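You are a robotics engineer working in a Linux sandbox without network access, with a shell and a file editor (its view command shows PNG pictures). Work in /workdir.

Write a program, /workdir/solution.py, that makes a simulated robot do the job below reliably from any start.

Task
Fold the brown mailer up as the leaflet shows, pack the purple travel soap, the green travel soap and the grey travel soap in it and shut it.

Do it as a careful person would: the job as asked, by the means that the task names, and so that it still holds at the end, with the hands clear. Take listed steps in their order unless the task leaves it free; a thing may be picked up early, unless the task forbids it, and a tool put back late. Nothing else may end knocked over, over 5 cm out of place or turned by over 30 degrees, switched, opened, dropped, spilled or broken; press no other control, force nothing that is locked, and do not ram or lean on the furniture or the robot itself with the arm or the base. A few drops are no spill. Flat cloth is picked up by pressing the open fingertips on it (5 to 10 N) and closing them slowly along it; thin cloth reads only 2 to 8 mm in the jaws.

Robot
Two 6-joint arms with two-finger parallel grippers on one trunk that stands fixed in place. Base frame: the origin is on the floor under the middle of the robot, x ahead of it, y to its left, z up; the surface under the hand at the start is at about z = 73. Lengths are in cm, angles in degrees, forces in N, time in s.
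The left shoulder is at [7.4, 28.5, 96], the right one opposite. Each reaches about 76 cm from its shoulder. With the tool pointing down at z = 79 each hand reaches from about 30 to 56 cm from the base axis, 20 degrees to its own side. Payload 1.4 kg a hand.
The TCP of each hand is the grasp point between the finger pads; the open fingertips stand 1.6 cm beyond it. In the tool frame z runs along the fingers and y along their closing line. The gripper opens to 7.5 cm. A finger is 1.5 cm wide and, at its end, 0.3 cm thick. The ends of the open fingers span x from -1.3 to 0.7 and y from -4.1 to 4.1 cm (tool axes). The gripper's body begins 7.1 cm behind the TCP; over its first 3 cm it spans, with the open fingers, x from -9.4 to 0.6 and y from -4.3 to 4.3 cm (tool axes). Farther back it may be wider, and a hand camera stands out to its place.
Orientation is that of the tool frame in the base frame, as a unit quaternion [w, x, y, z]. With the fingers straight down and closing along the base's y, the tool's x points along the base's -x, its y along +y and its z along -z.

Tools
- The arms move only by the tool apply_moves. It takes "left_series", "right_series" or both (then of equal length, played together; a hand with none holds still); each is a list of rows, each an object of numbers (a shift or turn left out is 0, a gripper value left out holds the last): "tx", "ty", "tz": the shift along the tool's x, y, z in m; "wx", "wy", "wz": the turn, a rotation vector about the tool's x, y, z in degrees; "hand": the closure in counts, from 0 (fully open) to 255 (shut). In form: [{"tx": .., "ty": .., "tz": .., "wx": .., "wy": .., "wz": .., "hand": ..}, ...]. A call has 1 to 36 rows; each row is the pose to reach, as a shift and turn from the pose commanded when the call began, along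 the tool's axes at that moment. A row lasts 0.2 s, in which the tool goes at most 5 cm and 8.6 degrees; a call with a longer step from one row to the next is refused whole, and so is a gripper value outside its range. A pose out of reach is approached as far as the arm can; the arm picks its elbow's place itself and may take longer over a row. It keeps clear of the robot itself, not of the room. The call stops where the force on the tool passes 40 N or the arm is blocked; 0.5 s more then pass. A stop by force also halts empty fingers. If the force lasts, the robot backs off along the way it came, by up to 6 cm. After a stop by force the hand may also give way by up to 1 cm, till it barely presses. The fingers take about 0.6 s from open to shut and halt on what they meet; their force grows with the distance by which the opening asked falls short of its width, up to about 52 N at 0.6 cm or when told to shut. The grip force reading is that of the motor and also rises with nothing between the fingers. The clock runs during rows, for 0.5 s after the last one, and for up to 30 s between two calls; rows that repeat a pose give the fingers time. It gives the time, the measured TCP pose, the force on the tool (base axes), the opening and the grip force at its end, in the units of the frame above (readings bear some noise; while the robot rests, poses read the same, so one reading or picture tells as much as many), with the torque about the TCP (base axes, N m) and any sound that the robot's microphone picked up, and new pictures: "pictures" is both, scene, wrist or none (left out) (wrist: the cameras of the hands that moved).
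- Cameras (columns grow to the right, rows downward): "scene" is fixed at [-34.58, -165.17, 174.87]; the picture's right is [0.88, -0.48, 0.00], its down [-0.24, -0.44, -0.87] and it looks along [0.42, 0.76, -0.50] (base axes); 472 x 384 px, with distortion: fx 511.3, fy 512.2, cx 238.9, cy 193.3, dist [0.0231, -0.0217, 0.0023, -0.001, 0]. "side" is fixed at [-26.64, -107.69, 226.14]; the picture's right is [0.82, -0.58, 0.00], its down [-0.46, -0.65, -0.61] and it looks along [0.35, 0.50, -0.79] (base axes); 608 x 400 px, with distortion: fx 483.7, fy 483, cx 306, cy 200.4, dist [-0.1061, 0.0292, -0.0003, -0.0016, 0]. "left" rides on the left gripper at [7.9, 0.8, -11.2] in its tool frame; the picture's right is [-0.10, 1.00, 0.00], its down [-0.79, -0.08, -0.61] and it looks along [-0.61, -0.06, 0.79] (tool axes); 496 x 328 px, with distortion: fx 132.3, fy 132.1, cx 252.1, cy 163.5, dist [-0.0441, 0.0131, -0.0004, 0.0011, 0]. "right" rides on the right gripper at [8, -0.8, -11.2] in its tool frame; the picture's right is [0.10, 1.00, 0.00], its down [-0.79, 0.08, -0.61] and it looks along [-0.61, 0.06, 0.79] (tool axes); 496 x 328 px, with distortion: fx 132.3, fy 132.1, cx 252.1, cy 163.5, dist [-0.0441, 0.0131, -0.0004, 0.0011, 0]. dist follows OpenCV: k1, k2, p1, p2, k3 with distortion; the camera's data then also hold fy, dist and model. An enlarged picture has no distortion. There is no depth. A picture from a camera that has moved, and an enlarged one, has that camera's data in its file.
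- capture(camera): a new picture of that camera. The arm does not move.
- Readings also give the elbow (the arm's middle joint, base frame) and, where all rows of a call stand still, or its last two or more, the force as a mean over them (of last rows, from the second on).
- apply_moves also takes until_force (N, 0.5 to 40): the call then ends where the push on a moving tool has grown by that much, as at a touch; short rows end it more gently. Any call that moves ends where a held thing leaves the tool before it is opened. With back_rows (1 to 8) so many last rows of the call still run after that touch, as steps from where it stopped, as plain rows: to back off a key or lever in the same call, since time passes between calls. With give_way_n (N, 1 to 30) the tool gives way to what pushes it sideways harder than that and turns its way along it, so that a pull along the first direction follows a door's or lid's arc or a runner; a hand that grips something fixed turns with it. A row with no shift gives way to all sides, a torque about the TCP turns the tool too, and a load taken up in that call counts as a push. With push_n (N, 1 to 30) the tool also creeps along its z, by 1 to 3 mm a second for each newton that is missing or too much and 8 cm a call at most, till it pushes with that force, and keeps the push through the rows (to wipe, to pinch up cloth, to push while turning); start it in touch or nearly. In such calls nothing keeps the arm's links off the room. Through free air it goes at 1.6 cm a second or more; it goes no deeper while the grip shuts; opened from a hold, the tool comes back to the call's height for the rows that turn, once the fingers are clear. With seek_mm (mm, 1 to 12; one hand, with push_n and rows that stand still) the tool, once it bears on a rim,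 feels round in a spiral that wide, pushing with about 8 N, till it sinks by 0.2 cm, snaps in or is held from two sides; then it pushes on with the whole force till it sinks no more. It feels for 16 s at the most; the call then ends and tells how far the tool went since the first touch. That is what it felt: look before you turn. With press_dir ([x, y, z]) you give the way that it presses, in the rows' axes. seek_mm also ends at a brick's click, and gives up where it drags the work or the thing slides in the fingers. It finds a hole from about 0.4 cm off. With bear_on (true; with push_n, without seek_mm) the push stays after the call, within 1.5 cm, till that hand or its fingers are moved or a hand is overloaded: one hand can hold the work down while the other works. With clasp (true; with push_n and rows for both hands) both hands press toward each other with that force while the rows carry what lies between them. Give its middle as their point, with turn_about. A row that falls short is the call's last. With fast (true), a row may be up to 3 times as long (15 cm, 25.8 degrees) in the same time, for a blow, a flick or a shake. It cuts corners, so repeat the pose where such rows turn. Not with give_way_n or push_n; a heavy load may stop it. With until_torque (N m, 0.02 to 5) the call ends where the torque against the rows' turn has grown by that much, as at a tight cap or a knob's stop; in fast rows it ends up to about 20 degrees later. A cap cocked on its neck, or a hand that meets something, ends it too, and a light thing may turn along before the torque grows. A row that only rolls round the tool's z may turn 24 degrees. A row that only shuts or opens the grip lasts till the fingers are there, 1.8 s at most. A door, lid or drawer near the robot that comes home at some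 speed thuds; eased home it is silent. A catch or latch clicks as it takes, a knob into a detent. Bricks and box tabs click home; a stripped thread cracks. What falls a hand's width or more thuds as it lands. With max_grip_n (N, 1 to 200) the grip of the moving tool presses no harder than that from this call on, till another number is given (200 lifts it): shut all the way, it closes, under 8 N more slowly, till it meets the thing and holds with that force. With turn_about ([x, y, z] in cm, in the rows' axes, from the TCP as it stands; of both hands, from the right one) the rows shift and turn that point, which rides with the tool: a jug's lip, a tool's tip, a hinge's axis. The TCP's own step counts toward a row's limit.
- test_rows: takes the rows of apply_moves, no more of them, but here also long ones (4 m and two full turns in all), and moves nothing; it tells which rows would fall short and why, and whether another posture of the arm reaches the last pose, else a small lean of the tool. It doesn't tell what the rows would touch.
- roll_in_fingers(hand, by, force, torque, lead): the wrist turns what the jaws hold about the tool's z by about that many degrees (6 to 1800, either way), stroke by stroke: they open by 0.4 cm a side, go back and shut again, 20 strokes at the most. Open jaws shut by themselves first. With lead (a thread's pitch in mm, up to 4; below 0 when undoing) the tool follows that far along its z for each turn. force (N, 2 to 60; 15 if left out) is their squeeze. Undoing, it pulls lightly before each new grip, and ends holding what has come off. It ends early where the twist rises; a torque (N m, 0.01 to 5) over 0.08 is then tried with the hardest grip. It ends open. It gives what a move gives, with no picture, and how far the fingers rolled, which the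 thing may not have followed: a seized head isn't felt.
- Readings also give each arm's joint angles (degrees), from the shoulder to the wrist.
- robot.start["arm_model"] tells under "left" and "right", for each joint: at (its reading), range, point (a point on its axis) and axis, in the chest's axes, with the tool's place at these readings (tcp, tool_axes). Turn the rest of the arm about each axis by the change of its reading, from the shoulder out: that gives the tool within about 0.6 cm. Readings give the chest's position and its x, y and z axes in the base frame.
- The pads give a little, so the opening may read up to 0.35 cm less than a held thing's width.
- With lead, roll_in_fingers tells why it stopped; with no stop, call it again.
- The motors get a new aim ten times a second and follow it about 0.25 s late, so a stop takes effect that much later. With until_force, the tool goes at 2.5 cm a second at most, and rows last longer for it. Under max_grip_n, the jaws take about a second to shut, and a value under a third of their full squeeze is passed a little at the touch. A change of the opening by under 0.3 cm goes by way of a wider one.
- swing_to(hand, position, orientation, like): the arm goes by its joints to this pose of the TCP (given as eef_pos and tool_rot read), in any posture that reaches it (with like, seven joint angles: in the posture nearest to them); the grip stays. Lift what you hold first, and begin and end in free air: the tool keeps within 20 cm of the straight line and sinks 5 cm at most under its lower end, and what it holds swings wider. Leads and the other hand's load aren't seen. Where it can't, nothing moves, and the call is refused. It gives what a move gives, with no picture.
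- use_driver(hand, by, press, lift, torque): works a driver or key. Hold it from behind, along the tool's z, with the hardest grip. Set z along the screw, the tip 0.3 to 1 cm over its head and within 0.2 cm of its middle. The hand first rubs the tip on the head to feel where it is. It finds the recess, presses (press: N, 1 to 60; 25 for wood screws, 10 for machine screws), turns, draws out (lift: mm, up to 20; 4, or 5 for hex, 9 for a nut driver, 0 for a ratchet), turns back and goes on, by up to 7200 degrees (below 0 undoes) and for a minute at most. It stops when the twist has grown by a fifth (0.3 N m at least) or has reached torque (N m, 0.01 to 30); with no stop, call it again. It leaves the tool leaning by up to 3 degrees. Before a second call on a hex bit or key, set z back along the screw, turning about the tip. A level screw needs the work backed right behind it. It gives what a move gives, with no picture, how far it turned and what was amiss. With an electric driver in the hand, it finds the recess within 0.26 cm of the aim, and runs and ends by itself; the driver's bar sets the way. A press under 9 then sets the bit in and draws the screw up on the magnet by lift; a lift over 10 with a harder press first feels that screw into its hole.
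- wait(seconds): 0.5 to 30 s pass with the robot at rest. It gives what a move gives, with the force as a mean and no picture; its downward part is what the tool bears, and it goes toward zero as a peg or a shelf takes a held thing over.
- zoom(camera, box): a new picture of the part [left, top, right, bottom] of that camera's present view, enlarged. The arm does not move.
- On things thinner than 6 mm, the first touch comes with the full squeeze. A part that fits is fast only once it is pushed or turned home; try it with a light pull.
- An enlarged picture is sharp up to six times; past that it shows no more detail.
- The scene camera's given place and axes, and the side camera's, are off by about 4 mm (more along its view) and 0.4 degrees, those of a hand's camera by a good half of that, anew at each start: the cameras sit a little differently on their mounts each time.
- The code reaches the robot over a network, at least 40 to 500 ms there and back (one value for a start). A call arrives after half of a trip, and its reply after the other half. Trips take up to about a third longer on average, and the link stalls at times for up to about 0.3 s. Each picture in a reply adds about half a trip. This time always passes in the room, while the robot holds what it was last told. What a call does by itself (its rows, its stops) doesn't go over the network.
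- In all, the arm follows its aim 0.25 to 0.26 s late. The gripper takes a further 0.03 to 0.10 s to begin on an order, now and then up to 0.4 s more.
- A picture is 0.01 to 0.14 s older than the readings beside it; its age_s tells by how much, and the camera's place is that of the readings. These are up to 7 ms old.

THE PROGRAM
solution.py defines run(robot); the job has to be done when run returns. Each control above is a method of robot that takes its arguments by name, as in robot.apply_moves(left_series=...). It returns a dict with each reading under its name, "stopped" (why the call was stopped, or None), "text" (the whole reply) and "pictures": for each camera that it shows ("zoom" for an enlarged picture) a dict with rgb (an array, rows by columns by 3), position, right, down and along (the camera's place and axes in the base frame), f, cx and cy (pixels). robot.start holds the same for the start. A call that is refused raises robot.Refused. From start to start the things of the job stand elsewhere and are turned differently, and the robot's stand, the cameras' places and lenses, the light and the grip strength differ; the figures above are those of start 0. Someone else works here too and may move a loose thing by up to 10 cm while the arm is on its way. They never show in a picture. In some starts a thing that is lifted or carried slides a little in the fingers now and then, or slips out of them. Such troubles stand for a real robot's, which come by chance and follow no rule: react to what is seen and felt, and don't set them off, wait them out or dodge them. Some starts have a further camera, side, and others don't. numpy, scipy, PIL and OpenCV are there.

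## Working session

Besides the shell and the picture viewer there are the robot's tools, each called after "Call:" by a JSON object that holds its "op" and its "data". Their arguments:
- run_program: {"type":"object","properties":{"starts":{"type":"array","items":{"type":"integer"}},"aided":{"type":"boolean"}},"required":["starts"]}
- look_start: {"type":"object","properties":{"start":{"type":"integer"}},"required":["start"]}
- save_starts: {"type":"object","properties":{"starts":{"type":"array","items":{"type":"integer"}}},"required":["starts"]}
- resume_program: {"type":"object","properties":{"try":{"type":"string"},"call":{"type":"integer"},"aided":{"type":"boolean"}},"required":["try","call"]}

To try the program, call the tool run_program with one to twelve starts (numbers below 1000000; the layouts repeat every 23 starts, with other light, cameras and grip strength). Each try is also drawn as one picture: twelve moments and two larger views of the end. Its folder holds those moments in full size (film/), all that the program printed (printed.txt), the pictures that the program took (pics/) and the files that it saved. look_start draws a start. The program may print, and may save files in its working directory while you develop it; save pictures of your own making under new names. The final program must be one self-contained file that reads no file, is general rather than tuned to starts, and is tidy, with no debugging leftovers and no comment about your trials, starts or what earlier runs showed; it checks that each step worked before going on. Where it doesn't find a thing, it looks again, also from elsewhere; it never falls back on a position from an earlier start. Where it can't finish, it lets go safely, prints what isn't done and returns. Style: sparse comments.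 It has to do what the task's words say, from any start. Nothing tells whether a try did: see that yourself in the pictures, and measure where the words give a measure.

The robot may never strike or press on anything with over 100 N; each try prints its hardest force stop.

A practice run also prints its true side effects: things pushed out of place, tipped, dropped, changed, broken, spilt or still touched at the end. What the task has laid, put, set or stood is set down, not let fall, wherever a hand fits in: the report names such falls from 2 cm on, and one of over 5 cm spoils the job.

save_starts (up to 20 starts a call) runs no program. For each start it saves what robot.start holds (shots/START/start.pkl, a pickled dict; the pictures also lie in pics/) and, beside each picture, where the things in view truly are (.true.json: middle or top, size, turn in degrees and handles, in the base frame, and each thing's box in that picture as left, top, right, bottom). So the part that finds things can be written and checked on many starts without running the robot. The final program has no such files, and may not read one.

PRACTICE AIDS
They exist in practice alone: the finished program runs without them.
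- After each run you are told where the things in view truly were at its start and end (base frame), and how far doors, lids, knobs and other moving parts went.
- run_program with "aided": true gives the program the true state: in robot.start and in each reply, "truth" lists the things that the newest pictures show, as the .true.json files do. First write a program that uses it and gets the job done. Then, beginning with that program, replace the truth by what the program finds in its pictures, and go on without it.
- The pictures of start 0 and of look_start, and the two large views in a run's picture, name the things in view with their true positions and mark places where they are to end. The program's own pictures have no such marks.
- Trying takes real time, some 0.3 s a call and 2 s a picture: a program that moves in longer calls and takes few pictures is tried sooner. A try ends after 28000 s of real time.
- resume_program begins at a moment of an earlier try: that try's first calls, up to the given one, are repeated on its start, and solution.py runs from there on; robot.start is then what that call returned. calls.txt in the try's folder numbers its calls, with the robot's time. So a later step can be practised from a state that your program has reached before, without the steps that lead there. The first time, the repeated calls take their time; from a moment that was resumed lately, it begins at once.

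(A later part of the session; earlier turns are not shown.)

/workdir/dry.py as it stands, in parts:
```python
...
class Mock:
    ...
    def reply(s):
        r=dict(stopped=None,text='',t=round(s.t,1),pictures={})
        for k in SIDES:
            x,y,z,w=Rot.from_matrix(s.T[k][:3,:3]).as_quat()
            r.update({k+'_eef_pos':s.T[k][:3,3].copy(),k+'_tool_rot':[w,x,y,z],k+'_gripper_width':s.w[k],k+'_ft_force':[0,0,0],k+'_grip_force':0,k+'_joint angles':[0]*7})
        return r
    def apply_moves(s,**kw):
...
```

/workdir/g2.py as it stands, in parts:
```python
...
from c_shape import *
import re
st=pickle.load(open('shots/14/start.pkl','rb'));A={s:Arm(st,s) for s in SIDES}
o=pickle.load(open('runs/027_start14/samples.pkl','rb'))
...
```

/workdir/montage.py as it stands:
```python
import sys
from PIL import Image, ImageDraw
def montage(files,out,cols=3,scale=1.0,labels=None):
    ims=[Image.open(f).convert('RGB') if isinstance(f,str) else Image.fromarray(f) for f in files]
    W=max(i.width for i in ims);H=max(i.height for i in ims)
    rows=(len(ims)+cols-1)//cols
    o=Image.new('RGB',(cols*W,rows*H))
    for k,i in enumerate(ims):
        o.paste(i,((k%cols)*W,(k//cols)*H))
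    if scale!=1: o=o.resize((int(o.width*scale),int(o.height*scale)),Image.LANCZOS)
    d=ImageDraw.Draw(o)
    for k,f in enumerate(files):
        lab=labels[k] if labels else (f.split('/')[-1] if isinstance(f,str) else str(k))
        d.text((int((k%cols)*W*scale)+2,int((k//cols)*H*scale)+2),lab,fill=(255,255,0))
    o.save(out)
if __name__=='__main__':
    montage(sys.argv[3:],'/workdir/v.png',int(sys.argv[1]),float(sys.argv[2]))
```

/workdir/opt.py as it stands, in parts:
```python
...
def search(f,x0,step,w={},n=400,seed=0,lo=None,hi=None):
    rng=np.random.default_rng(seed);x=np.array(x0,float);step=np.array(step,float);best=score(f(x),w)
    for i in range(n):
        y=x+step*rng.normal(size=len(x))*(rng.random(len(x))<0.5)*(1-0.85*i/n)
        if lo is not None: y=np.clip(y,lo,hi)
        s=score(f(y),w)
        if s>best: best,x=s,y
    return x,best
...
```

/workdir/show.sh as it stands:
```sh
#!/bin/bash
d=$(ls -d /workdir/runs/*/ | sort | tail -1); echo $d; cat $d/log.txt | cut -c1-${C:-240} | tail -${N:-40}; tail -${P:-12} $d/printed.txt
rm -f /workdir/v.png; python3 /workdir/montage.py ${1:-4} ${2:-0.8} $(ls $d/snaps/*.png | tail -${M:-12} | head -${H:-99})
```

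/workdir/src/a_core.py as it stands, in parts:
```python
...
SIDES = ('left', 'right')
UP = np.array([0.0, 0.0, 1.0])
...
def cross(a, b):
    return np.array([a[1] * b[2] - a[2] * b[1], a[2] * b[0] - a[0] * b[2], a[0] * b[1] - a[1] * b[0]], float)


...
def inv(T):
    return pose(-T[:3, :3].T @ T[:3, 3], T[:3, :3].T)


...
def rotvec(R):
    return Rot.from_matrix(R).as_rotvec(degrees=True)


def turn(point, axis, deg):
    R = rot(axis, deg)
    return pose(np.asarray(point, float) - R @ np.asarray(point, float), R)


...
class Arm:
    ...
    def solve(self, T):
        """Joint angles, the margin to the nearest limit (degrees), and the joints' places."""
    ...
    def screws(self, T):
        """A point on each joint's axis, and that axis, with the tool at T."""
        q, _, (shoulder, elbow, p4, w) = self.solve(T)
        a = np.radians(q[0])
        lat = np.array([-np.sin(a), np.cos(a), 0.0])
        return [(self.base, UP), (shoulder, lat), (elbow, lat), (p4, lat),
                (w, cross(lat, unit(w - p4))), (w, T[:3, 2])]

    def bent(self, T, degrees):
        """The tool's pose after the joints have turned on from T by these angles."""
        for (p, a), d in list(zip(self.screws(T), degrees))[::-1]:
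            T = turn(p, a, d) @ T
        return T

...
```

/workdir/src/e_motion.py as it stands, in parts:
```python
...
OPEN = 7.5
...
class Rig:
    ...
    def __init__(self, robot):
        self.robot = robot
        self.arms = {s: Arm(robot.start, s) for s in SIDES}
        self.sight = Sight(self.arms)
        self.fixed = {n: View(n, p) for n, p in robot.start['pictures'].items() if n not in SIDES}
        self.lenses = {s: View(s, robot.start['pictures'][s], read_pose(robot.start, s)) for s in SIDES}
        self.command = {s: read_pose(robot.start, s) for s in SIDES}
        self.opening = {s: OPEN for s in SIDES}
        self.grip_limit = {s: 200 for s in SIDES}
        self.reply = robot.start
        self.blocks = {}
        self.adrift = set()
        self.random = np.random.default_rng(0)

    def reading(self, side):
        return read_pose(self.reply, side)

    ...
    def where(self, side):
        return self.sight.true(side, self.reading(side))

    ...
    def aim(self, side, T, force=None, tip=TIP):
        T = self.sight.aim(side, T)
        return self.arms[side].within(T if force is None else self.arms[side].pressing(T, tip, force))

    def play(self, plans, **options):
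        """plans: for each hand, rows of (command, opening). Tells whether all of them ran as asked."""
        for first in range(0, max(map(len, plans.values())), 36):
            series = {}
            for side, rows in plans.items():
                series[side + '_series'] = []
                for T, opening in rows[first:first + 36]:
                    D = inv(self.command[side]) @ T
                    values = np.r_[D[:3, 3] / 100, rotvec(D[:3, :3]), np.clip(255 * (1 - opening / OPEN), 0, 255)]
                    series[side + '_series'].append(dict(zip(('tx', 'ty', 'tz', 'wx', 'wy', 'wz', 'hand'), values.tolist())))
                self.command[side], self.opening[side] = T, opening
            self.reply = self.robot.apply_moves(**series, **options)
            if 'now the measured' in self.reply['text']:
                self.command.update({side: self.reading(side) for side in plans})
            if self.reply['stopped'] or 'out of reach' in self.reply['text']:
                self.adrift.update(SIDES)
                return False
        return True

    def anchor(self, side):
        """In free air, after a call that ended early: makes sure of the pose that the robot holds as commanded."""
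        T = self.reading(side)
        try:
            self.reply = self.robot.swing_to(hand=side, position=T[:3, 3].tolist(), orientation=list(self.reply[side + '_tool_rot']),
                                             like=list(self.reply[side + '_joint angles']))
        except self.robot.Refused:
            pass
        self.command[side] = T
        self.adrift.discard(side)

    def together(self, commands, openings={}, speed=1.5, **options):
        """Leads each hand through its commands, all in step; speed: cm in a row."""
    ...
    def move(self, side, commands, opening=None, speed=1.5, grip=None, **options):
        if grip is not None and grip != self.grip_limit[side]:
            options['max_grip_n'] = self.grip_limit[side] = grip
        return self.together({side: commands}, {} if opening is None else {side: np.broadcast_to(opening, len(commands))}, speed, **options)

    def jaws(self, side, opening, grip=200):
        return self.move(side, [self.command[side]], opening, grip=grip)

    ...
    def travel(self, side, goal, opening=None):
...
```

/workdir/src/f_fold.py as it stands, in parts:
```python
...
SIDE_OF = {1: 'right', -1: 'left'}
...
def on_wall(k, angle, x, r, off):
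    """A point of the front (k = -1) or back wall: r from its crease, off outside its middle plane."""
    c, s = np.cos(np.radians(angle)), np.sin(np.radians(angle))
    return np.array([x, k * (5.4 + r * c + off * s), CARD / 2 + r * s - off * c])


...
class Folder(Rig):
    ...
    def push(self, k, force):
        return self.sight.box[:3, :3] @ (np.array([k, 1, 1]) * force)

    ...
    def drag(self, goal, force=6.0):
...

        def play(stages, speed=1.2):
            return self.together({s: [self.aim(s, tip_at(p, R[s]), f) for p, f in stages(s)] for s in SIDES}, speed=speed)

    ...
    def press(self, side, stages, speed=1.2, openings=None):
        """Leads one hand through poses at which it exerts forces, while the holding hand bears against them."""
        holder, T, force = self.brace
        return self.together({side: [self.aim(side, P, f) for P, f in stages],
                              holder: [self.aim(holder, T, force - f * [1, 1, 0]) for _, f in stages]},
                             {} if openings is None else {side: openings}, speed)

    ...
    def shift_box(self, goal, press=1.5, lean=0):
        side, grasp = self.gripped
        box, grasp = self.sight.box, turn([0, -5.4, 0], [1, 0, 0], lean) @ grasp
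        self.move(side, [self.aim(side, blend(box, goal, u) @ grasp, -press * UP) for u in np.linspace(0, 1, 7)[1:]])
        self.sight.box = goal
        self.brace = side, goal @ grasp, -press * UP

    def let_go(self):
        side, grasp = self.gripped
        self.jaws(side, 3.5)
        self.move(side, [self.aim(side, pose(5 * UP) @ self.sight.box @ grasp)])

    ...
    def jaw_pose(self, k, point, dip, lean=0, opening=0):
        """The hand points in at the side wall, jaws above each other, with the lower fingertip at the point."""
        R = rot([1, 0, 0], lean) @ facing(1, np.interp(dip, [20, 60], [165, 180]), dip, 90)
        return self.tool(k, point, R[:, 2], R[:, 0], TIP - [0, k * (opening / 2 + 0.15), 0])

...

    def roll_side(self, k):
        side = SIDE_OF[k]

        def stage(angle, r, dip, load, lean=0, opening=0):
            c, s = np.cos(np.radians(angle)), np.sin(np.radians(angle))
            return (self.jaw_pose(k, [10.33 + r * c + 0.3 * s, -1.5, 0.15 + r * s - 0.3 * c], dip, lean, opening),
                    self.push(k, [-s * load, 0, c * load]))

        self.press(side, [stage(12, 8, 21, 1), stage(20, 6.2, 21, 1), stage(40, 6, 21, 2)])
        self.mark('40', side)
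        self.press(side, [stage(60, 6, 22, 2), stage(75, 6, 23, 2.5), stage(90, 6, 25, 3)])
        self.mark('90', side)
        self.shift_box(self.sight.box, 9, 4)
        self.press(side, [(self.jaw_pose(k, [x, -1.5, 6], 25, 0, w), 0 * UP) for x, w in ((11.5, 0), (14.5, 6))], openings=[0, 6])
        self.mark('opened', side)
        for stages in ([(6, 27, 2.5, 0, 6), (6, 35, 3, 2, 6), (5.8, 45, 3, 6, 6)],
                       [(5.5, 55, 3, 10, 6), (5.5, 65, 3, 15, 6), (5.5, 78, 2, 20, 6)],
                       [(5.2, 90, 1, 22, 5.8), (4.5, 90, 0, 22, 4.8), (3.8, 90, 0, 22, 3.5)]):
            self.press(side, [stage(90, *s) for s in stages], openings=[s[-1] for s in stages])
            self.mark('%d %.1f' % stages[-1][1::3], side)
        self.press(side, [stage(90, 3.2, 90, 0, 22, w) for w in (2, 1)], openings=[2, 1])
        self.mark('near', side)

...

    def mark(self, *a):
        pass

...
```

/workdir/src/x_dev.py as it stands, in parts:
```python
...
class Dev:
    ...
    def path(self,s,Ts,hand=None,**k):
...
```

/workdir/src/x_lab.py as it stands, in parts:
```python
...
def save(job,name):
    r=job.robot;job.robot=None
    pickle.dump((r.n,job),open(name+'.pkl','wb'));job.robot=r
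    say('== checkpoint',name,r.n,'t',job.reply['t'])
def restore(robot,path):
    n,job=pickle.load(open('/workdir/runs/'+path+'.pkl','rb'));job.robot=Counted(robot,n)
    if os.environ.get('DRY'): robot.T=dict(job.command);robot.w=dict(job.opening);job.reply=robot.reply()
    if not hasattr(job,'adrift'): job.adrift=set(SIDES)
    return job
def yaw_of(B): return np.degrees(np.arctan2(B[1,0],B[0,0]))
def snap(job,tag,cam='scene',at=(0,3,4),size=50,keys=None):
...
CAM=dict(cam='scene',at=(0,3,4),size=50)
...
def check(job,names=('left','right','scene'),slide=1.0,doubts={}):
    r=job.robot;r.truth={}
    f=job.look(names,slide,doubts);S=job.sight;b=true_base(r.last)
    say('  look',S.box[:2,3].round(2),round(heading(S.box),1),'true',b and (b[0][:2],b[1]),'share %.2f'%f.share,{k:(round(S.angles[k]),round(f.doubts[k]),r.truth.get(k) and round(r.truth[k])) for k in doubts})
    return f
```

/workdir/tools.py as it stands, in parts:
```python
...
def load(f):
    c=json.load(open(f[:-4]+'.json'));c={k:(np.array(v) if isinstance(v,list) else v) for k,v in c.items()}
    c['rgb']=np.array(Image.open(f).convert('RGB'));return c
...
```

Call:
{"op": "resume_program", "data": {"try": "060_start14", "call": 299, "aided": true}}

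```text
start 14: the program ran to its end; ended at 554 s after 32 calls; force stops 0; side effects: parcel left back ear is still touched; parcel right inner is still touched; picture: runs/062_start14/film.png
truly, at the start (base frame, cm): brown mailer middle [46.9, -2.9, 73.1], turned -85.0 degrees; travel soap middle [42.4, 25.9, 73.9], turned 11.0 degrees; brown mailer inside top [47.3, -2.8, 73.3], turned -85.0 degrees; travel soap middle [54.5, 37.3, 73.9], turned 102.0 degrees; travel soap middle [49.8, -45.8, 73.9], turned -98.0 degrees; brown mailer left front ear middle [36.9, 8.7, 73.1], turned to -0.0 degrees (shut 90.0, open 0.0); brown mailer left wall top middle [45.2, 15.0, 73.1], turned to 0.0 degrees (shut 90.0, open 0.0); brown mailer left inner wall middle [44.9, 19.0, 73.1], turned to 0.0 degrees (shut 90.0, open 0.0); brown mailer left outer wall middle [45.6, 11.1, 73.1], turned to -0.0 degrees (shut 90.0, open 0.0); brown mailer front wall middle [37.9, -3.7, 73.1], turned to -0.0 degrees (shut 90.0, open 0.0); brown mailer right front ear middle [39.1, -16.0, 73.1], turned to -0.0 degrees (shut 90.0, open 0.0); brown mailer left back ear middle [54.6, 10.3, 73.1], turned to 0.0 degrees (shut 90.0, open 0.0); brown mailer right outer wall middle [48.1, -16.8, 73.1], turned to -0.0 degrees (shut 90.0, open 0.0); brown mailer right wall top middle [48.5, -20.8, 73.1], turned to 0.0 degrees (shut 90.0, open 0.0); brown mailer right inner wall middle [48.8, -24.7, 73.1], turned to 0.0 degrees (shut 90.0, open 0.0); brown mailer back wall middle [55.9, -2.0, 73.1], turned to -0.0 degrees (shut 90.0, open 0.0)
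truly, at the end (base frame, cm): brown mailer middle [40.5, 0.1, 73.1], turned -88.0 degrees; travel soap middle [42.0, 46.9, 73.9], turned 11.0 degrees; brown mailer inside top [40.9, 0.1, 73.3], turned -88.0 degrees; travel soap middle [54.5, 37.3, 73.9], turned 102.0 degrees; travel soap middle [49.8, -45.8, 73.9], turned -98.0 degrees; brown mailer left back ear middle [44.6, 10.3, 77.3], turned to 88.0 degrees (shut 90.0, open 0.0); brown mailer right inner wall middle [40.8, -7.9, 78.0], turned to 100.4 degrees (shut 90.0, open 0.0); brown mailer right wall top middle [40.8, -10.2, 80.7], turned to 45.2 degrees (shut 90.0, open 0.0); brown mailer right outer wall middle [40.9, -10.4, 76.8], turned to 88.2 degrees (shut 90.0, open 0.0); brown mailer right front ear middle [37.5, -10.1, 76.9], turned to 89.2 degrees (shut 90.0, open 0.0); brown mailer right back ear middle [45.3, -9.8, 77.3], turned to 88.7 degrees (shut 90.0, open 0.0); brown mailer left front ear middle [36.6, 10.8, 76.9], turned to 69.6 degrees (shut 90.0, open 0.0); brown mailer left outer wall middle [40.1, 14.1, 73.2], turned to 0.5 degrees (shut 90.0, open 0.0); brown mailer left lid wing middle [50.9, 12.3, 84.3], turned to 1.2 degrees (shut 90.0, open 0.0); brown mailer left wall top middle [39.9, 18.1, 73.2], turned to 0.1 degrees (shut 90.0, open 0.0); brown mailer front wall middle [34.7, -0.1, 76.8], turned to 84.1 degrees (shut 90.0, open 0.0)
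truly, parts that move: brown mailer left front ear turns from 90 (shut) to 0 (open) degrees: -0 at the start, -0 to 69.7 on the way, 69.6 at the end; brown mailer left wall top turns from 90 (shut) to 0 (open) degrees: 0 at the start, 0 to 0.1 on the way, 0.1 at the end; brown mailer left inner wall turns from 90 (shut) to 0 (open) degrees: 0 at the start, 0 to 0 on the way, 0 at the end; brown mailer left outer wall turns from 90 (shut) to 0 (open) degrees: -0 at the start, -0 to 0.6 on the way, 0.5 at the end; brown mailer front wall turns from 90 (shut) to 0 (open) degrees: -0 at the start, -0 to 86.8 on the way, 84.1 at the end; brown mailer right front ear turns from 90 (shut) to 0 (open) degrees: -0 at the start, -0 to 90.1 on the way, 89.2 at the end; brown mailer left back ear turns from 90 (shut) to 0 (open) degrees: 0 at the start, 0 to 90.4 on the way, 88 at the end; brown mailer right outer wall turns from 90 (shut) to 0 (open) degrees: -0 at the start, -0 to 90.4 on the way, 88.2 at the end
```

```bash
cd /workdir; N=40 M=9 C=220 ./show.sh 5 0.65
```

```text
/workdir/runs/062_start14/
# 310 free ([40.9, 0.7], 73.1, -89.0, 0) {'topR': 65, 'innerR': 112, 'outerR': 90, 'ear_fR': 90, 'ear_bR': 90, 'front': 87, 'ear_fL': 70, 'back': 66, 'ear_bL': 64, 'wingR': 1}
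      tip [ 9.55 -0.89  4.48] F [-0.6  1.1 -5.6] w 1.06
== checkpoint rolled 310 t 534.3
   ! 312 apply_moves stopped in row 1 (right hand): the held thing left the tool; the commanded pose is now the measured one ['stopped in row 1 (right hand): the held thing left the tool; the commanded pose is now the me
# 315 pinched ([41.0, 0.6], 73.2, -90.0, 0) {'ear_bL': 89, 'topR': 60, 'innerR': 118, 'outerR': 90, 'ear_fR': 90, 'ear_bR': 90, 'ear_fL': 70, 'wingL': 1, 'back': 66}
      tip [-10.27   3.9    4.23] F [ 0.5  0.5 -1.3] w 0.22
# 317 back 82 ([41.0, 0.6], 73.5, -90.0, 3) {'ear_bL': 90, 'topR': 59, 'innerR': 119, 'outerR': 90, 'ear_fR': 90, 'ear_bR': 90, 'ear_fL': 70, 'wingL': 1, 'back': 66}
      tip [-10.23   3.76   4.77] F [ 1.4  2.3 -5.6] w 0.24
# 319 back 88 ([41.0, 0.6], 73.5, -90.0, 3) {'ear_bL': 90, 'topR': 59, 'innerR': 119, 'outerR': 90, 'ear_fR': 90, 'ear_bR': 90, 'ear_fL': 70, 'wingL': 1, 'back': 67}
      tip [-10.18   3.85   4.73] F [ 1.6  2.2 -5.2] w 0.22
# 321 back 94 ([41.0, 0.6], 73.5, -90.0, 3) {'ear_bL': 90, 'topR': 58, 'innerR': 119, 'outerR': 90, 'ear_fR': 90, 'ear_bR': 90, 'ear_fL': 70, 'wingL': 1, 'back': 67}
      tip [-10.14   3.91   4.72] F [ 1.8  1.7 -4.6] w 0.22
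== checkpoint upright 321 t 546.0
# 323 2 ([40.6, 0.3], 73.2, -88.0, 0) {'ear_bL': 89, 'topR': 52, 'innerR': 109, 'outerR': 90, 'ear_fR': 89, 'ear_bR': 89, 'ear_fL': 70, 'wingL': 1, 'back': 69}
      tip [ 9.45 -0.93  4.49] F [-0.4  1.1 -5.6] w 2.02
# 326 0 ([40.5, 0.3], 73.2, -89.0, 0) {'ear_bL': 89, 'topR': 56, 'innerR': 123, 'outerR': 90, 'ear_fR': 90, 'ear_bR': 90, 'ear_fL': 70, 'wingL': 1, 'back': 69}
      tip [ 9.87 -1.17  4.38] F [-1.   1.4 -6.1] w 0.82
# 328 down ([40.5, 0.3], 73.2, -89.0, 0) {'ear_bL': 89, 'topR': 57, 'innerR': 123, 'outerR': 90, 'ear_fR': 90, 'ear_bR': 90, 'ear_fL': 70, 'wingL': 1, 'back': 69}
      tip [ 9.89 -1.16  4.22] F [ -3.7   8.1 -25.1] w 0.79
# 331 4 ([40.5, 0.1], 73.1, -88.0, 0) {'ear_bL': 88, 'innerR': 100, 'topR': 45, 'outerR': 88, 'ear_fR': 89, 'ear_bR': 89, 'ear_fL': 70, 'wingL': 1, 'front': 84}
      tip [ 9.5  -0.88  4.47] F [-0.4  1.  -5.4] w 4.01
```

View /workdir/v.png

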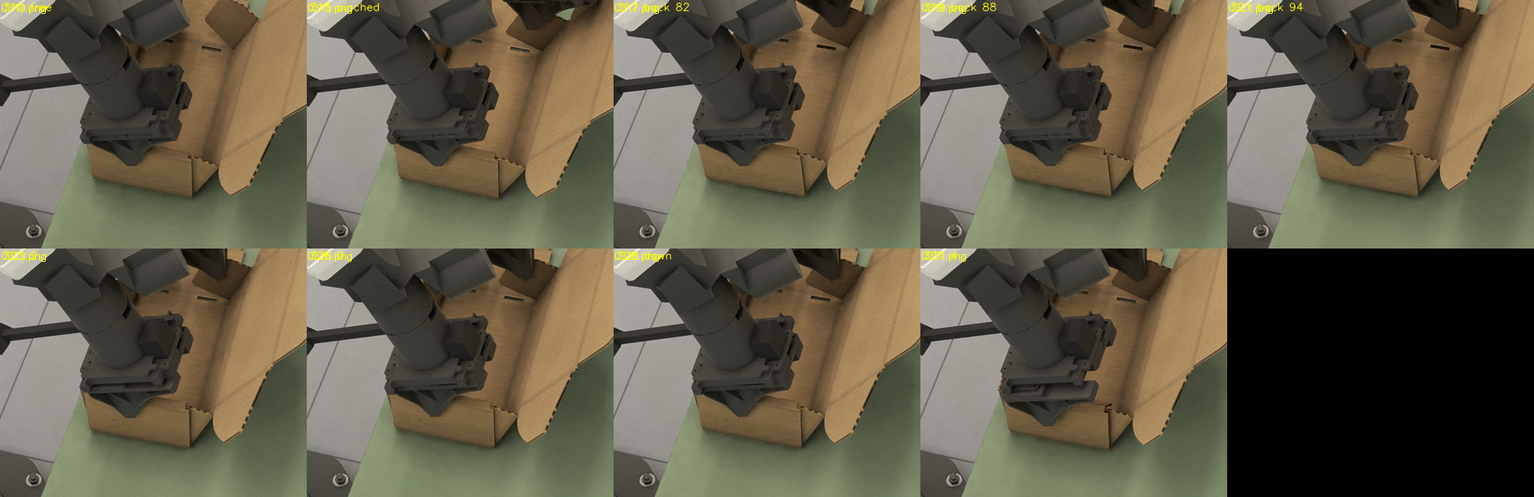

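```bash
cd /workdir; python3 montage.py 3 1.0 runs/062_start14/snaps/0321.png runs/062_start14/snaps/0331.png $(ls runs/062_start14/film/* | tail -2); python3 - <<'E'
import sys,pickle
sys.path.insert(0,'src')
from x_lab import *
n,j=pickle.load(open('runs/062_start14/upright.pkl','rb'))
print(j.reply['text'])
print(j.arms['right'].range.T)
for s in SIDES:
    print(s,j.arms[s].solve(j.command[s])[0].round(1),j.arms[s].solve(j.reading(s))[0].round(1))
    print((inv(j.sight.box)@j.where(s)).round(2))
E
ls runs/062_start14/film
```

```text
t: 546.0
left_eef_pos: [44.17, 10.19, 78.99]
left_tool_rot: [0.372, -0.009, 0.928, -0.009]
left_ft_force: [0.6, 1.5, 5.8]
left_wrist_torque: [0.22, 0.62, -0.07]
left_gripper_width: 0.22
left_grip_force: 50.9
left_joint angles: [33.2, 29.0, 0.0, 124.7, -12.6, 111.7, 26.5]
left_elbow: [18.4, 21.89, 119.08]
right_eef_pos: [39.64, -9.43, 79.04]
right_tool_rot: [0.194, 0.013, 0.981, 0.006]
right_ft_force: [-0.3, -0.7, -0.2]
right_wrist_torque: [-0.01, 0.06, 0.01]
right_gripper_width: 0.98
right_grip_force: 2.7
right_joint angles: [32.9, 30.1, 0.0, 112.3, 18.3, 101.6, 32.5]
right_elbow: [18.82, -21.71, 118.81]
left joints allow a turn about the tool's z of: [150.0, -90.0]
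chest position: [-0.01, 0.01, 96.0]
chest axes: [[1.0, 0.0, 0.0001], [0.0, 1.0, 0.0], [-0.0001, 0.0, 1.0]]
stops so far: 1
[[-148.  -88.    2.  -88.    2. -118.]
 [ 173.  118.  175.   88.  178.  118.]]
left [-34.   30.3 126.3 -12.6  69.9 -27.2] [-33.2  29.  124.7 -12.5  68.3 -26.6]
[[  0.02  -1.    -0.01 -10.12]
 [ -0.72  -0.02   0.7    2.98]
 [ -0.7   -0.    -0.72   5.91]
 [  0.     0.     0.     1.  ]]
right [ 32.7  31.6 112.8  17.8 101.3  32.6] [ 32.9  30.1 112.3  18.3 101.6  32.5]
[[ 0.   -1.   -0.01  9.57]
 [-0.92 -0.    0.4  -1.48]
 [-0.4   0.01 -0.92  5.92]
 [ 0.    0.    0.    1.  ]]
00_516s.png
01_516s.png
02_516s.png
03_544s.png
04_544s.png
05_544s.png
06_544s.png
07_544s.png
08_544s.png
09_554s.png
10_554s.png
11_554s.png
```

View /workdir/v.png

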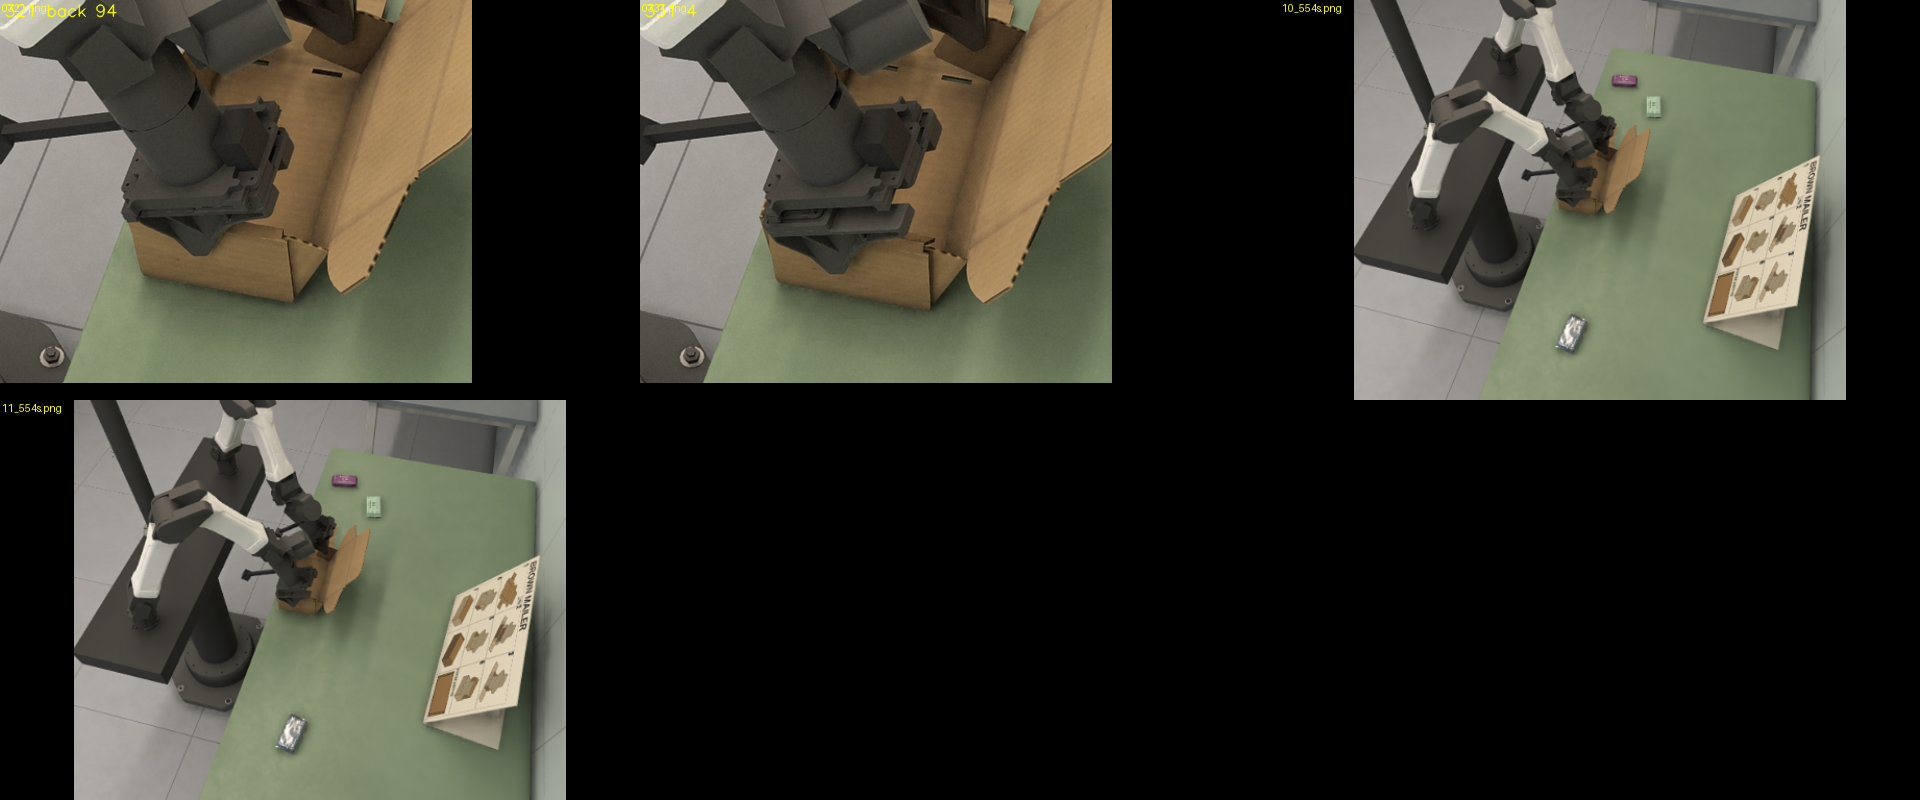

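```bash
cd /workdir; cat > t_cmd.py <<'E'
import sys,pickle,glob
sys.path.insert(0,'src')
from x_lab import *
def implied(j,s):
    T=j.reading(s);arm=j.arms[s];f=-np.array(j.reply[s+'_ft_force']);m=-np.array(j.reply[s+'_wrist_torque'])
    tau=np.array([a@(m+cross(T[:3,3]-p,f)/100) for p,a in arm.screws(T)])
    return np.degrees(tau/JOINT_STIFFNESS)
for p in ['048_start14/dragged','056_start14/half','056_start14/back','058_start14/walls','059_start14/turned','059_start14/earsL','060_start14/swapped','060_start14/ears','060_start14/under','062_start14/rolled','062_start14/upright']:
    n,j=pickle.load(open('runs/'+p+'.pkl','rb'))
    for s in SIDES:
        a=j.arms[s];d=a.solve(j.command[s])[0]-a.solve(j.reading(s))[0];e=implied(j,s)
        C=a.bent(j.reading(s),e)
        print(p,s[0],'book',d.round(1),'ft',e.round(1),'diff',(C[:3,3]-j.command[s][:3,3]).round(2),rotvec(C[:3,:3]@j.command[s][:3,:3].T).round(1))
E
python3 t_cmd.py; grep -n -v "apply_moves\|zoom" runs/062_start14/calls.txt | tail -12; tail -22 runs/062_start14/calls.txt | cut -c1-150
```

```text
048_start14/dragged l book [ 0.  -0.5  0.4  0.3 -0.2  0.2] ft [ 0.1  0.2  0.3  0.8 -0.7 -0.1] diff [-0.23  0.09 -0.32] [0.2 1.4 0.5]
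048_start14/dragged r book [-0.2 -0.5 -0.2  0.3  0.  -0. ] ft [-0.3 -0.1 -0.4 -2.3  1.  -0.3] diff [ 1.11 -0.57 -0.02] [-1.4 -2.2 -0.1]
056_start14/half l book [ 0.1 -0.3 -0.1  0.2 -0.3  0.2] ft [ 0.  -0.3 -0.5 -1.7 -0.   0.2] diff [1.03 0.08 0.36] [ 0.2 -2.4 -0.1]
056_start14/half r book [ 0.  -0.4 -0.2  0.3 -0.2  0.1] ft [ 0.2 -0.1 -0.   0.3 -0.9 -0. ] diff [-0.45  0.16 -0.24] [0.3 0.6 0.7]
056_start14/back l book [-0.  -0.3  0.   0.1  0.2  0.2] ft [ 0.2 -0.1  0.1  0.6 -0.1  0.3] diff [-0.17  0.22 -0.27] [0.5 0.6 0.2]
056_start14/back r book [-0.2 -0.3 -0.6  0.7 -0.2 -0.4] ft [-0.3 -0.  -0.  -0.1  0.1 -0. ] diff [-0.14 -0.08 -0.35] [-0.2  0.3 -0.4]
058_start14/walls l book [ 0.  -0.3 -0.3  0.1 -0.4 -0.1] ft [-0.1  0.2  0.4  2.1 -0.1  0. ] diff [-1.18 -0.38 -0.56] [-0.9  3.  -0.3]
058_start14/walls r book [ 0.1 -0.5 -0.3  0.1  0.1 -0.2] ft [ 0.4 -0.3 -0.2 -0.3 -0.9  0.2] diff [-0.41  0.45 -0.28] [0.8 0.7 0. ]
059_start14/turned l book [ 0.  -0.2 -0.3  0.2 -0.5  0.1] ft [ 0.1  0.   0.3  1.9 -0.3 -0.1] diff [-0.98 -0.22 -0.41] [-0.6  2.5  0.2]
059_start14/turned r book [-0.8  0.5  0.3  1.1  0.6 -0.6] ft [-0.2  0.1 -0.  -0.4  1.5 -0.3] diff [0.65 0.65 0.42] [ 0.5 -2.2  0.1]
059_start14/earsL l book [ 0.2  0.2 -0.4  0.5 -0.3  0.2] ft [-0.   0.1 -0.  -0.5 -0.   0. ] diff [ 0.1  -0.19 -0.07] [-0.2 -0.7 -0.1]
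059_start14/earsL r book [-0.2  0.6  0.2  1.2  0.2 -0.7] ft [ 0.4  0.4  0.1 -0.1 -0.5 -0.4] diff [0.16 0.85 0.25] [ 1.5 -0.8  0.5]
060_start14/swapped l book [ 0.4  1.1  1.4  2.3 -1.1 -0.1] ft [ 0.4  1.4  1.2  2.5 -1.1 -0.3] diff [-0.05 -0.03 -0.1 ] [0.1 0.3 0.1]
060_start14/swapped r book [-0.1 -0.2  0.3 -0.  -0.2 -0. ] ft [ 0.  -0.   0.   0.2 -0.3  0.2] diff [0.02 0.14 0.05] [ 0.2  0.2 -0. ]
060_start14/ears l book [ 0.1  1.2  0.8  2.2 -0.3  1.1] ft [-0.1  0.9  0.7  2.2 -0.5  0.5] diff [ 0.02 -0.13  0.19] [-0.  -0.2  0.4]
060_start14/ears r book [-0.2  0.2  0.2 -0.3  0.1 -0.2] ft [-0.2 -0.2 -0.4 -1.4 -0.1 -0.1] diff [ 0.74 -0.04  0.25] [ 0.  -2.  -0.1]
060_start14/under l book [-0.6  2.7  0.5  3.5 -0.9 -0.8] ft [-0.5  2.2  0.8  0.5 -0.8 -0.4] diff [ 1.01 -0.68  0.4 ] [-2.  -2.6 -0.3]
060_start14/under r book [ 0.1 -0.2  0.  -0.2 -0.4 -0. ] ft [ 0.2 -0.2  0.   0.4 -1.2  0.2] diff [-0.15  0.15  0.23] [1.  0.6 0. ]
062_start14/rolled l book [ 0.1 -0.5 -0.  -0.1  0.3  0.2] ft [-0.  -0.3 -0.   1.   0.5 -0.1] diff [-0.54  0.15 -0.2 ] [0.6 1.3 0. ]
062_start14/rolled r book [-0.3  1.4  0.5 -0.1 -0.5 -0.1] ft [-0.1  1.2  0.5 -0.4  0.1  0.4] diff [0.18 0.08 0.16] [-0.1 -0.7 -0.4]
062_start14/upright l book [-0.8  1.3  1.6 -0.1  1.6 -0.6] ft [-0.4  1.2  0.6 -0.1  1.7 -1.5] diff [ 0.74 -0.32  0.56] [-1.3 -0.9  0.9]
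062_start14/upright r book [-0.3  1.5  0.5 -0.5 -0.3  0.1] ft [ 0.1 -0.2 -0.3 -1.2 -0.3  0.3] diff [0.99 0.96 1.44] [ 1.7 -2.6  0.2]
177:177 310.4 s wait
180:180 315.6 s wait
196:196 339.8 s wait
199:199 346.3 s wait
229:229 397.7 s wait
243:243 416.2 s wait
252:252 431.8 s wait
259:259 448.1 s wait
273:273 468.1 s wait
282:282 484.9 s wait
289:289 502.6 s wait
325:325 550.3 s wait
310 534.4 s zoom
311 538.5 s apply_moves
312 539.3 s apply_moves
313 541.6 s apply_moves
314 542.6 s apply_moves
315 542.8 s zoom
316 543.8 s apply_moves
317 544.1 s zoom
318 545.0 s apply_moves
319 545.1 s zoom
320 546.0 s apply_moves
321 546.1 s zoom
322 547.3 s apply_moves
323 547.4 s zoom
324 548.7 s apply_moves
325 550.3 s wait
326 550.4 s zoom
327 551.7 s apply_moves
328 551.8 s zoom
329 553.1 s apply_moves
330 554.1 s apply_moves
331 554.2 s zoom
```

```bash
cd /workdir; python3 - <<'E'
s=open('src/e_motion.py').read()
a=s.index("    def play(");b=s.index("    def anchor")
s=s[:a]+'''    def play(self, plans, **options):
        """plans: for each hand, rows of (command, opening). Tells whether all of them ran as asked."""
        count = len(next(iter(plans.values())))
        for first in range(0, count, 36):
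            series = {}
            for side, rows in plans.items():
                series[side + '_series'] = []
                for T, opening in rows[first:first + 36]:
                    D = inv(self.command[side]) @ T
                    values = np.r_[D[:3, 3] / 100, rotvec(D[:3, :3]), np.clip(255 * (1 - opening / OPEN), 0, 255)]
                    series[side + '_series'].append(dict(zip(('tx', 'ty', 'tz', 'wx', 'wy', 'wz', 'hand'), values.tolist())))
                self.command[side], self.opening[side] = T, opening
            self.reply = self.robot.apply_moves(**series, **options)
            rest = {s: plans.get(s, [(self.command[s], self.opening[s])] * count) for s in SIDES}
            if 'now the measured' in self.reply['text']:
                self.command = {side: self.reading(side) for side in SIDES}
            slip = re.search(r'row (\\d+).*left the tool', self.reply['stopped'] or '')
            if slip and not self.carrying:
                rest = {s: list(zip(*rows[first + int(slip[1]) - 1:])) for s, rows in rest.items()}
                return self.together({s: r[0] for s, r in rest.items()}, {s: r[1] for s, r in rest.items()}, 4.6, **options)
            if self.reply['stopped'] or 'out of reach' in self.reply['text']:
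                self.adrift.update(SIDES)
                return False
        return True

'''+s[b:]
s=s.replace("        self.adrift = set()\n","        self.adrift = set()\n        self.carrying = False\n")
open('src/e_motion.py','w').write(s)
s=open('src/a_core.py').read()
open('src/a_core.py','w').write("import re\n"+s)
s=open('src/x_lab.py').read()
s=s.replace("    return job\n","    if not hasattr(job,'carrying'): job.carrying=False\n    return job\n")
open('src/x_lab.py','w').write(s)

s=open('src/f_fold.py').read()
a=s.index("    def roll_side");b=s.index("    def mark")
s=s[:a]+'''    def side_stage(self, k, angle, r, dip, load, lean=0, opening=0, y=-1.5):
        c, s = np.cos(np.radians(angle)), np.sin(np.radians(angle))
        return (self.jaw_pose(k, [10.33 + r * c + 0.3 * s, y, 0.15 + r * s - 0.3 * c], dip, lean, opening),
                self.push(k, [-s * load, 0, c * load]))

    def raise_side(self, k):
        side = SIDE_OF[k]
        self.press(side, [self.side_stage(k, *s) for s in ((12, 8, 21, 1), (20, 6.2, 21, 1), (40, 6, 21, 2), (60, 6, 22, 2),
                                                           (75, 6, 23, 2.5), (90, 6, 25, 3))])
        self.mark('90', side)
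        self.shift_box(self.sight.box, 9, 4)
        self.press(side, [(self.jaw_pose(k, [x, -1.5, 6], 25, 0, w), 0 * UP) for x, w in ((11.5, 0), (14.5, 6))], openings=[0, 6])
        stages = [(6, 27, 2.5, 0, 6), (6, 35, 3, 2, 6), (5.8, 45, 3, 6, 6), (5.5, 55, 3, 10, 6), (5.5, 65, 3, 15, 6),
                  (5.5, 78, 2, 20, 6), (5.2, 90, 1, 22, 5.8), (4.5, 90, 0, 22, 4.8), (3.8, 90, 0, 22, 3.5)]
        self.press(side, [self.side_stage(k, 90, *s) for s in stages], openings=[s[-1] for s in stages])
        self.mark('creased', side)
        self.move(side, [self.aim(side, self.jaw_pose(k, p, 80, 22, w)) for p, w in (([12.5, -1.5, 5], 6), ([15.5, -1.5, 7], 7),
                                                                                    ([17, -1.5, 13], 7))], [6, 7, 7])
        self.mark('roof', side)

    def lock_side(self, k):
        side = SIDE_OF[k]
        self.travel(side, self.jaw_pose(k, [18, 0, 8], 55, 12, 6), 6)
        stages = [(45, 6, 55, 0, 12, 6), (60, 5.5, 55, 1, 12, 6), (75, 5.5, 58, 1.5, 14, 6), (90, 5.5, 65, 2, 18, 6), (90, 5.5, 78, 2, 22, 6)]
        self.press(side, [self.side_stage(k, *s, y=0) for s in stages], openings=[s[-1] for s in stages])
        self.mark('up', side)
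        stages = [(90, 5.2, 90, 1, 25, 5.8), (90, 4.5, 90, 0, 25, 4.8), (90, 3.8, 90, 0, 25, 3.5)]
        self.press(side, [self.side_stage(k, *s, y=0) for s in stages], openings=[s[-1] for s in stages])
        self.mark('over', side)
        self.press(side, [self.side_stage(k, 90, 3.2, 90, 0, 25, w, 0) for w in (2, 1.4)], openings=[2, 1.4])
        self.mark('near', side)
        self.jaws(side, 0)
        self.mark('shut', side)

    def right_back_wall(self, k):
        """Pinches this side's back ear and draws the back wall upright by it."""
        side, angle = SIDE_OF[k], self.sight.angles['back']

        def pinch(x, r=2.5):
            return self.jaw_pose(k, on_wall(1, angle, x + 0.15, r, -3.0), 90, 12)

        self.travel(side, pinch(11, 9), 4.5)
        self.move(side, [self.aim(side, T) for T in (pinch(11), pinch(10))], [4.5, 2])
        self.jaws(side, 0)
        self.mark('pinched', side)
        box = self.sight.box
        T = box @ turn([0, 5.4, 0], [1, 0, 0], 87 - angle) @ inv(box) @ pinch(10)
        self.move(side, [self.aim(side, T)])
        self.brace = side, T, 0 * UP
        self.mark('back', side)

'''+s[b:]
open('src/f_fold.py','w').write(s)
E
cat > solution.py <<'E'
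import sys
sys.path.insert(0,'/workdir/src')
from x_lab import *
DRY=os.environ.get('DRY')
CAM.update(cam='scene',at=(4,0,6),size=34)
def run(robot):
    j=restore(robot,'060_start14/under');S=j.sight
    j.raise_side(1)
    j.let_go();S.angles.update(outerR=52,topR=37,innerR=40,back=70,ear_bR=70,ear_fR=88)
    check(j,doubts={'back':5,'lid':5,'front':8,'outerR':8,'topR':10,'innerR':15})
    save(j,'roof')
    j.right_back_wall(-1);S.angles['back']=87
    check(j,doubts={'back':5,'lid':5,'front':8,'outerR':8,'topR':10,'innerR':15})
    save(j,'upright')
    j.lock_side(1)
    save(j,'shut')
    j.jaws('right',4);j.mark('4','right')
E
python3 dry.py 14
```

```text
== checkpoint roof 312 t 15.3
== checkpoint upright 322 t 22.8
== checkpoint shut 332 t 32.4
robot time 33 cpu 2
```

Call:
{"op": "resume_program", "data": {"try": "060_start14", "call": 299, "aided": true}}

```text
start 14: the program ran to its end; ended at 560 s after 35 calls; force stops 0; side effects: parcel left back ear is still touched; parcel right inner is still touched; parcel right back ear is still touched; picture: runs/063_start14/film.png
truly, at the start (base frame, cm): brown mailer middle [46.9, -2.9, 73.1], turned -85.0 degrees; travel soap middle [42.4, 25.9, 73.9], turned 11.0 degrees; brown mailer inside top [47.3, -2.8, 73.3], turned -85.0 degrees; travel soap middle [54.5, 37.3, 73.9], turned 102.0 degrees; travel soap middle [49.8, -45.8, 73.9], turned -98.0 degrees; brown mailer left front ear middle [36.9, 8.7, 73.1], turned to -0.0 degrees (shut 90.0, open 0.0); brown mailer left wall top middle [45.2, 15.0, 73.1], turned to 0.0 degrees (shut 90.0, open 0.0); brown mailer left inner wall middle [44.9, 19.0, 73.1], turned to 0.0 degrees (shut 90.0, open 0.0); brown mailer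 left outer wall middle [45.6, 11.1, 73.1], turned to -0.0 degrees (shut 90.0, open 0.0); brown mailer front wall middle [37.9, -3.7, 73.1], turned to -0.0 degrees (shut 90.0, open 0.0); brown mailer right front ear middle [39.1, -16.0, 73.1], turned to -0.0 degrees (shut 90.0, open 0.0); brown mailer left back ear middle [54.6, 10.3, 73.1], turned to 0.0 degrees (shut 90.0, open 0.0); brown mailer right outer wall middle [48.1, -16.8, 73.1], turned to -0.0 degrees (shut 90.0, open 0.0); brown mailer right wall top middle [48.5, -20.8, 73.1], turned to 0.0 degrees (shut 90.0, open 0.0); brown mailer right inner wall middle [48.8, -24.7, 73.1], turned to 0.0 degrees (shut 90.0, open 0.0); brown mailer back wall middle [55.9, -2.0, 73.1], turned to -0.0 degrees (shut 90.0, open 0.0)
truly, at the end (base frame, cm): brown mailer middle [42.2, 2.0, 73.2], turned -88.0 degrees; travel soap middle [42.0, 46.9, 73.9], turned 11.0 degrees; brown mailer inside top [42.6, 2.0, 73.4], turned -88.0 degrees; travel soap middle [54.5, 37.3, 73.9], turned 102.0 degrees; travel soap middle [49.8, -45.8, 73.9], turned -98.0 degrees; brown mailer left back ear middle [45.0, 12.0, 76.9], turned to 92.0 degrees (shut 90.0, open 0.0); brown mailer right inner wall middle [42.6, -12.7, 76.5], turned to 66.7 degrees (shut 90.0, open 0.0); brown mailer right front ear middle [39.0, -8.3, 76.9], turned to 84.3 degrees (shut 90.0, open 0.0); brown mailer right back ear middle [45.6, -7.5, 76.7], turned to 100.0 degrees (shut 90.0, open 0.0); brown mailer left front ear middle [38.3, 12.7, 77.1], turned to 69.4 degrees (shut 90.0, open 0.0); brown mailer right outer wall middle [42.6, -11.9, 73.5], turned to 5.9 degrees (shut 90.0, open 0.0); brown mailer left outer wall middle [41.7, 16.0, 73.3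], turned to -0.1 degrees (shut 90.0, open 0.0); brown mailer right wall top middle [42.7, -15.6, 74.2], turned to 74.1 degrees (shut 90.0, open 0.0); brown mailer left wall top middle [41.6, 20.0, 73.4], turned to 0.1 degrees (shut 90.0, open 0.0); brown mailer right lid wing middle [49.3, -9.8, 85.5], turned to 1.3 degrees (shut 90.0, open 0.0); brown mailer left lid wing middle [48.6, 14.0, 85.7], turned to 1.2 degrees (shut 90.0, open 0.0)
truly, parts that move: brown mailer left front ear turns from 90 (shut) to 0 (open) degrees: -0 at the start, -0 to 69.7 on the way, 69.4 at the end; brown mailer left wall top turns from 90 (shut) to 0 (open) degrees: 0 at the start, 0 to 0.1 on the way, 0.1 at the end; brown mailer left inner wall turns from 90 (shut) to 0 (open) degrees: 0 at the start, 0 to 0 on the way, 0 at the end; brown mailer left outer wall turns from 90 (shut) to 0 (open) degrees: -0 at the start, -0.1 to 0.6 on the way, -0.1 at the end; brown mailer front wall turns from 90 (shut) to 0 (open) degrees: -0 at the start, -0 to 86.9 on the way, 82.4 at the end; brown mailer right front ear turns from 90 (shut) to 0 (open) degrees: -0 at the start, -0 to 89.4 on the way, 84.3 at the end; brown mailer left back ear turns from 90 (shut) to 0 (open) degrees: 0 at the start, 0 to 92.3 on the way, 92 at the end; brown mailer right outer wall turns from 90 (shut) to 0 (open) degrees: -0 at the start, -0 to 89.1 on the way, 5.9 at the end
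```

```bash
cd /workdir; N=40 M=9 C=220 ./show.sh 5 0.65
```

```text
/workdir/runs/063_start14/
# 301 90 ([40.9, 0.8], 73.1, -89.0, 0) {'outerR': 85, 'ear_fR': 88, 'front': 83, 'ear_fL': 70, 'ear_bR': 87, 'ear_bL': 64, 'wingR': 1, 'back': 67}
      tip [10.43 -1.7   6.39] F [-2.  -0.5 -0.5] w 0.0
# 305 creased ([40.9, 0.7], 73.1, -89.0, 0) {'topR': 63, 'innerR': 74, 'outerR': 89, 'ear_fR': 89, 'front': 87, 'ear_fL': 70, 'ear_bR': 89, 'ear_bL': 64, 'back': 67, 'wingR': 1}
      tip [ 8.4  -0.98  5.06] F [-0.5  0.9 -5.2] w 3.5
# 307 roof ([40.9, 0.7], 73.2, -89.0, 0) {'front': 87, 'innerR': 36, 'ear_fL': 70, 'topR': 30, 'ear_fR': 88, 'ear_bL': 64, 'outerR': 49, 'ear_bR': 68, 'back': 67, 'wingR': 1}
      tip [13.61 -1.98 13.25] F [ 0.2 -0.4  1.6] w 7.03
  look [40.9   0.77] -88.8 true ([40.8, 0.8], -89.0) share 0.85 {'back': (68, 1, 67), 'lid': (-13, 1, None), 'front': (83, 1, 82), 'outerR': (49, 0, 49), 'topR': (24, 5, 30), 'innerR': (43, 5, 36)}
== checkpoint roof 312 t 534.6
# 317 pinched ([41.4, 1.0], 73.2, -87.0, 0) {'ear_bL': 88, 'innerR': 35, 'ear_fL': 70, 'topR': 30, 'wingL': 1, 'back': 68, 'ear_fR': 88, 'outerR': 47}
      tip [-10.07   3.53   3.85] F [ 0.1  0.2 -1.1] w 0.22
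# 319 back ([41.8, 1.0], 73.2, -87.0, 0) {'ear_bL': 88, 'ear_fL': 70, 'innerR': 35, 'wingL': 1, 'topR': 30, 'back': 86, 'wingR': 1, 'ear_fR': 88, 'front': 82}
      tip [-9.95  2.69  3.07] F [ 0.4  1.2 -1.8] w 0.22
  look [41.92  0.86] -86.7 true ([41.8, 1.0], -87.0) share 0.93 {'back': (87, 1, 86), 'lid': (-13, 1, None), 'front': (86, 8, 82), 'outerR': (39, 1, None), 'topR': (24, 6, 30), 'innerR': (41, 6, 35)}
== checkpoint upright 322 t 546.0
# 326 up ([42.1, 2.1], 73.2, -87.0, 0) {'innerR': 38, 'ear_bL': 92, 'topR': 67, 'ear_fL': 70, 'ear_fR': 88, 'outerR': 50, 'ear_bR': 84, 'wingR': 1, 'wingL': 1}
      tip [9.51 0.14 7.22] F [-7.1  1.7 -7.1] w 6.12
# 328 over ([42.2, 2.0], 73.2, -87.0, 0) {'ear_bL': 91, 'innerR': 50, 'ear_fL': 70, 'ear_fR': 79, 'topR': 67, 'ear_bR': 84, 'outerR': 45, 'wingR': 1, 'wingL': 1}
      tip [9.34 0.64 6.95] F [ -3.7   5.8 -16.6] w 3.65
# 330 near ([42.2, 2.1], 73.2, -88.0, 0) {'ear_bL': 92, 'innerR': 66, 'ear_fR': 79, 'ear_bR': 75, 'ear_fL': 70, 'topR': 77, 'wingR': 1, 'wingL': 1}
      tip [11.31  0.12  4.23] F [-3.1  1.7 -6.2] w 1.37
# 332 shut ([42.2, 2.1], 73.2, -88.0, 1) {'ear_bL': 92, 'innerR': 68, 'ear_fR': 80, 'ear_bR': 72, 'ear_fL': 69, 'topR': 73, 'wingR': 1, 'wingL': 1}
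      tip [11.33  0.25  4.47] F [-3.5  2.1 -7.7] w 1.01
== checkpoint shut 332 t 558.0
# 334 4 ([42.2, 2.0], 73.2, -88.0, 0) {'ear_bL': 92, 'innerR': 67, 'ear_fR': 84, 'ear_bR': 100, 'ear_fL': 69, 'outerR': 6, 'topR': 74, 'wingR': 1, 'wingL': 1}
      tip [10.74  0.28  4.11] F [-2.1  1.  -4.5] w 4.03
```

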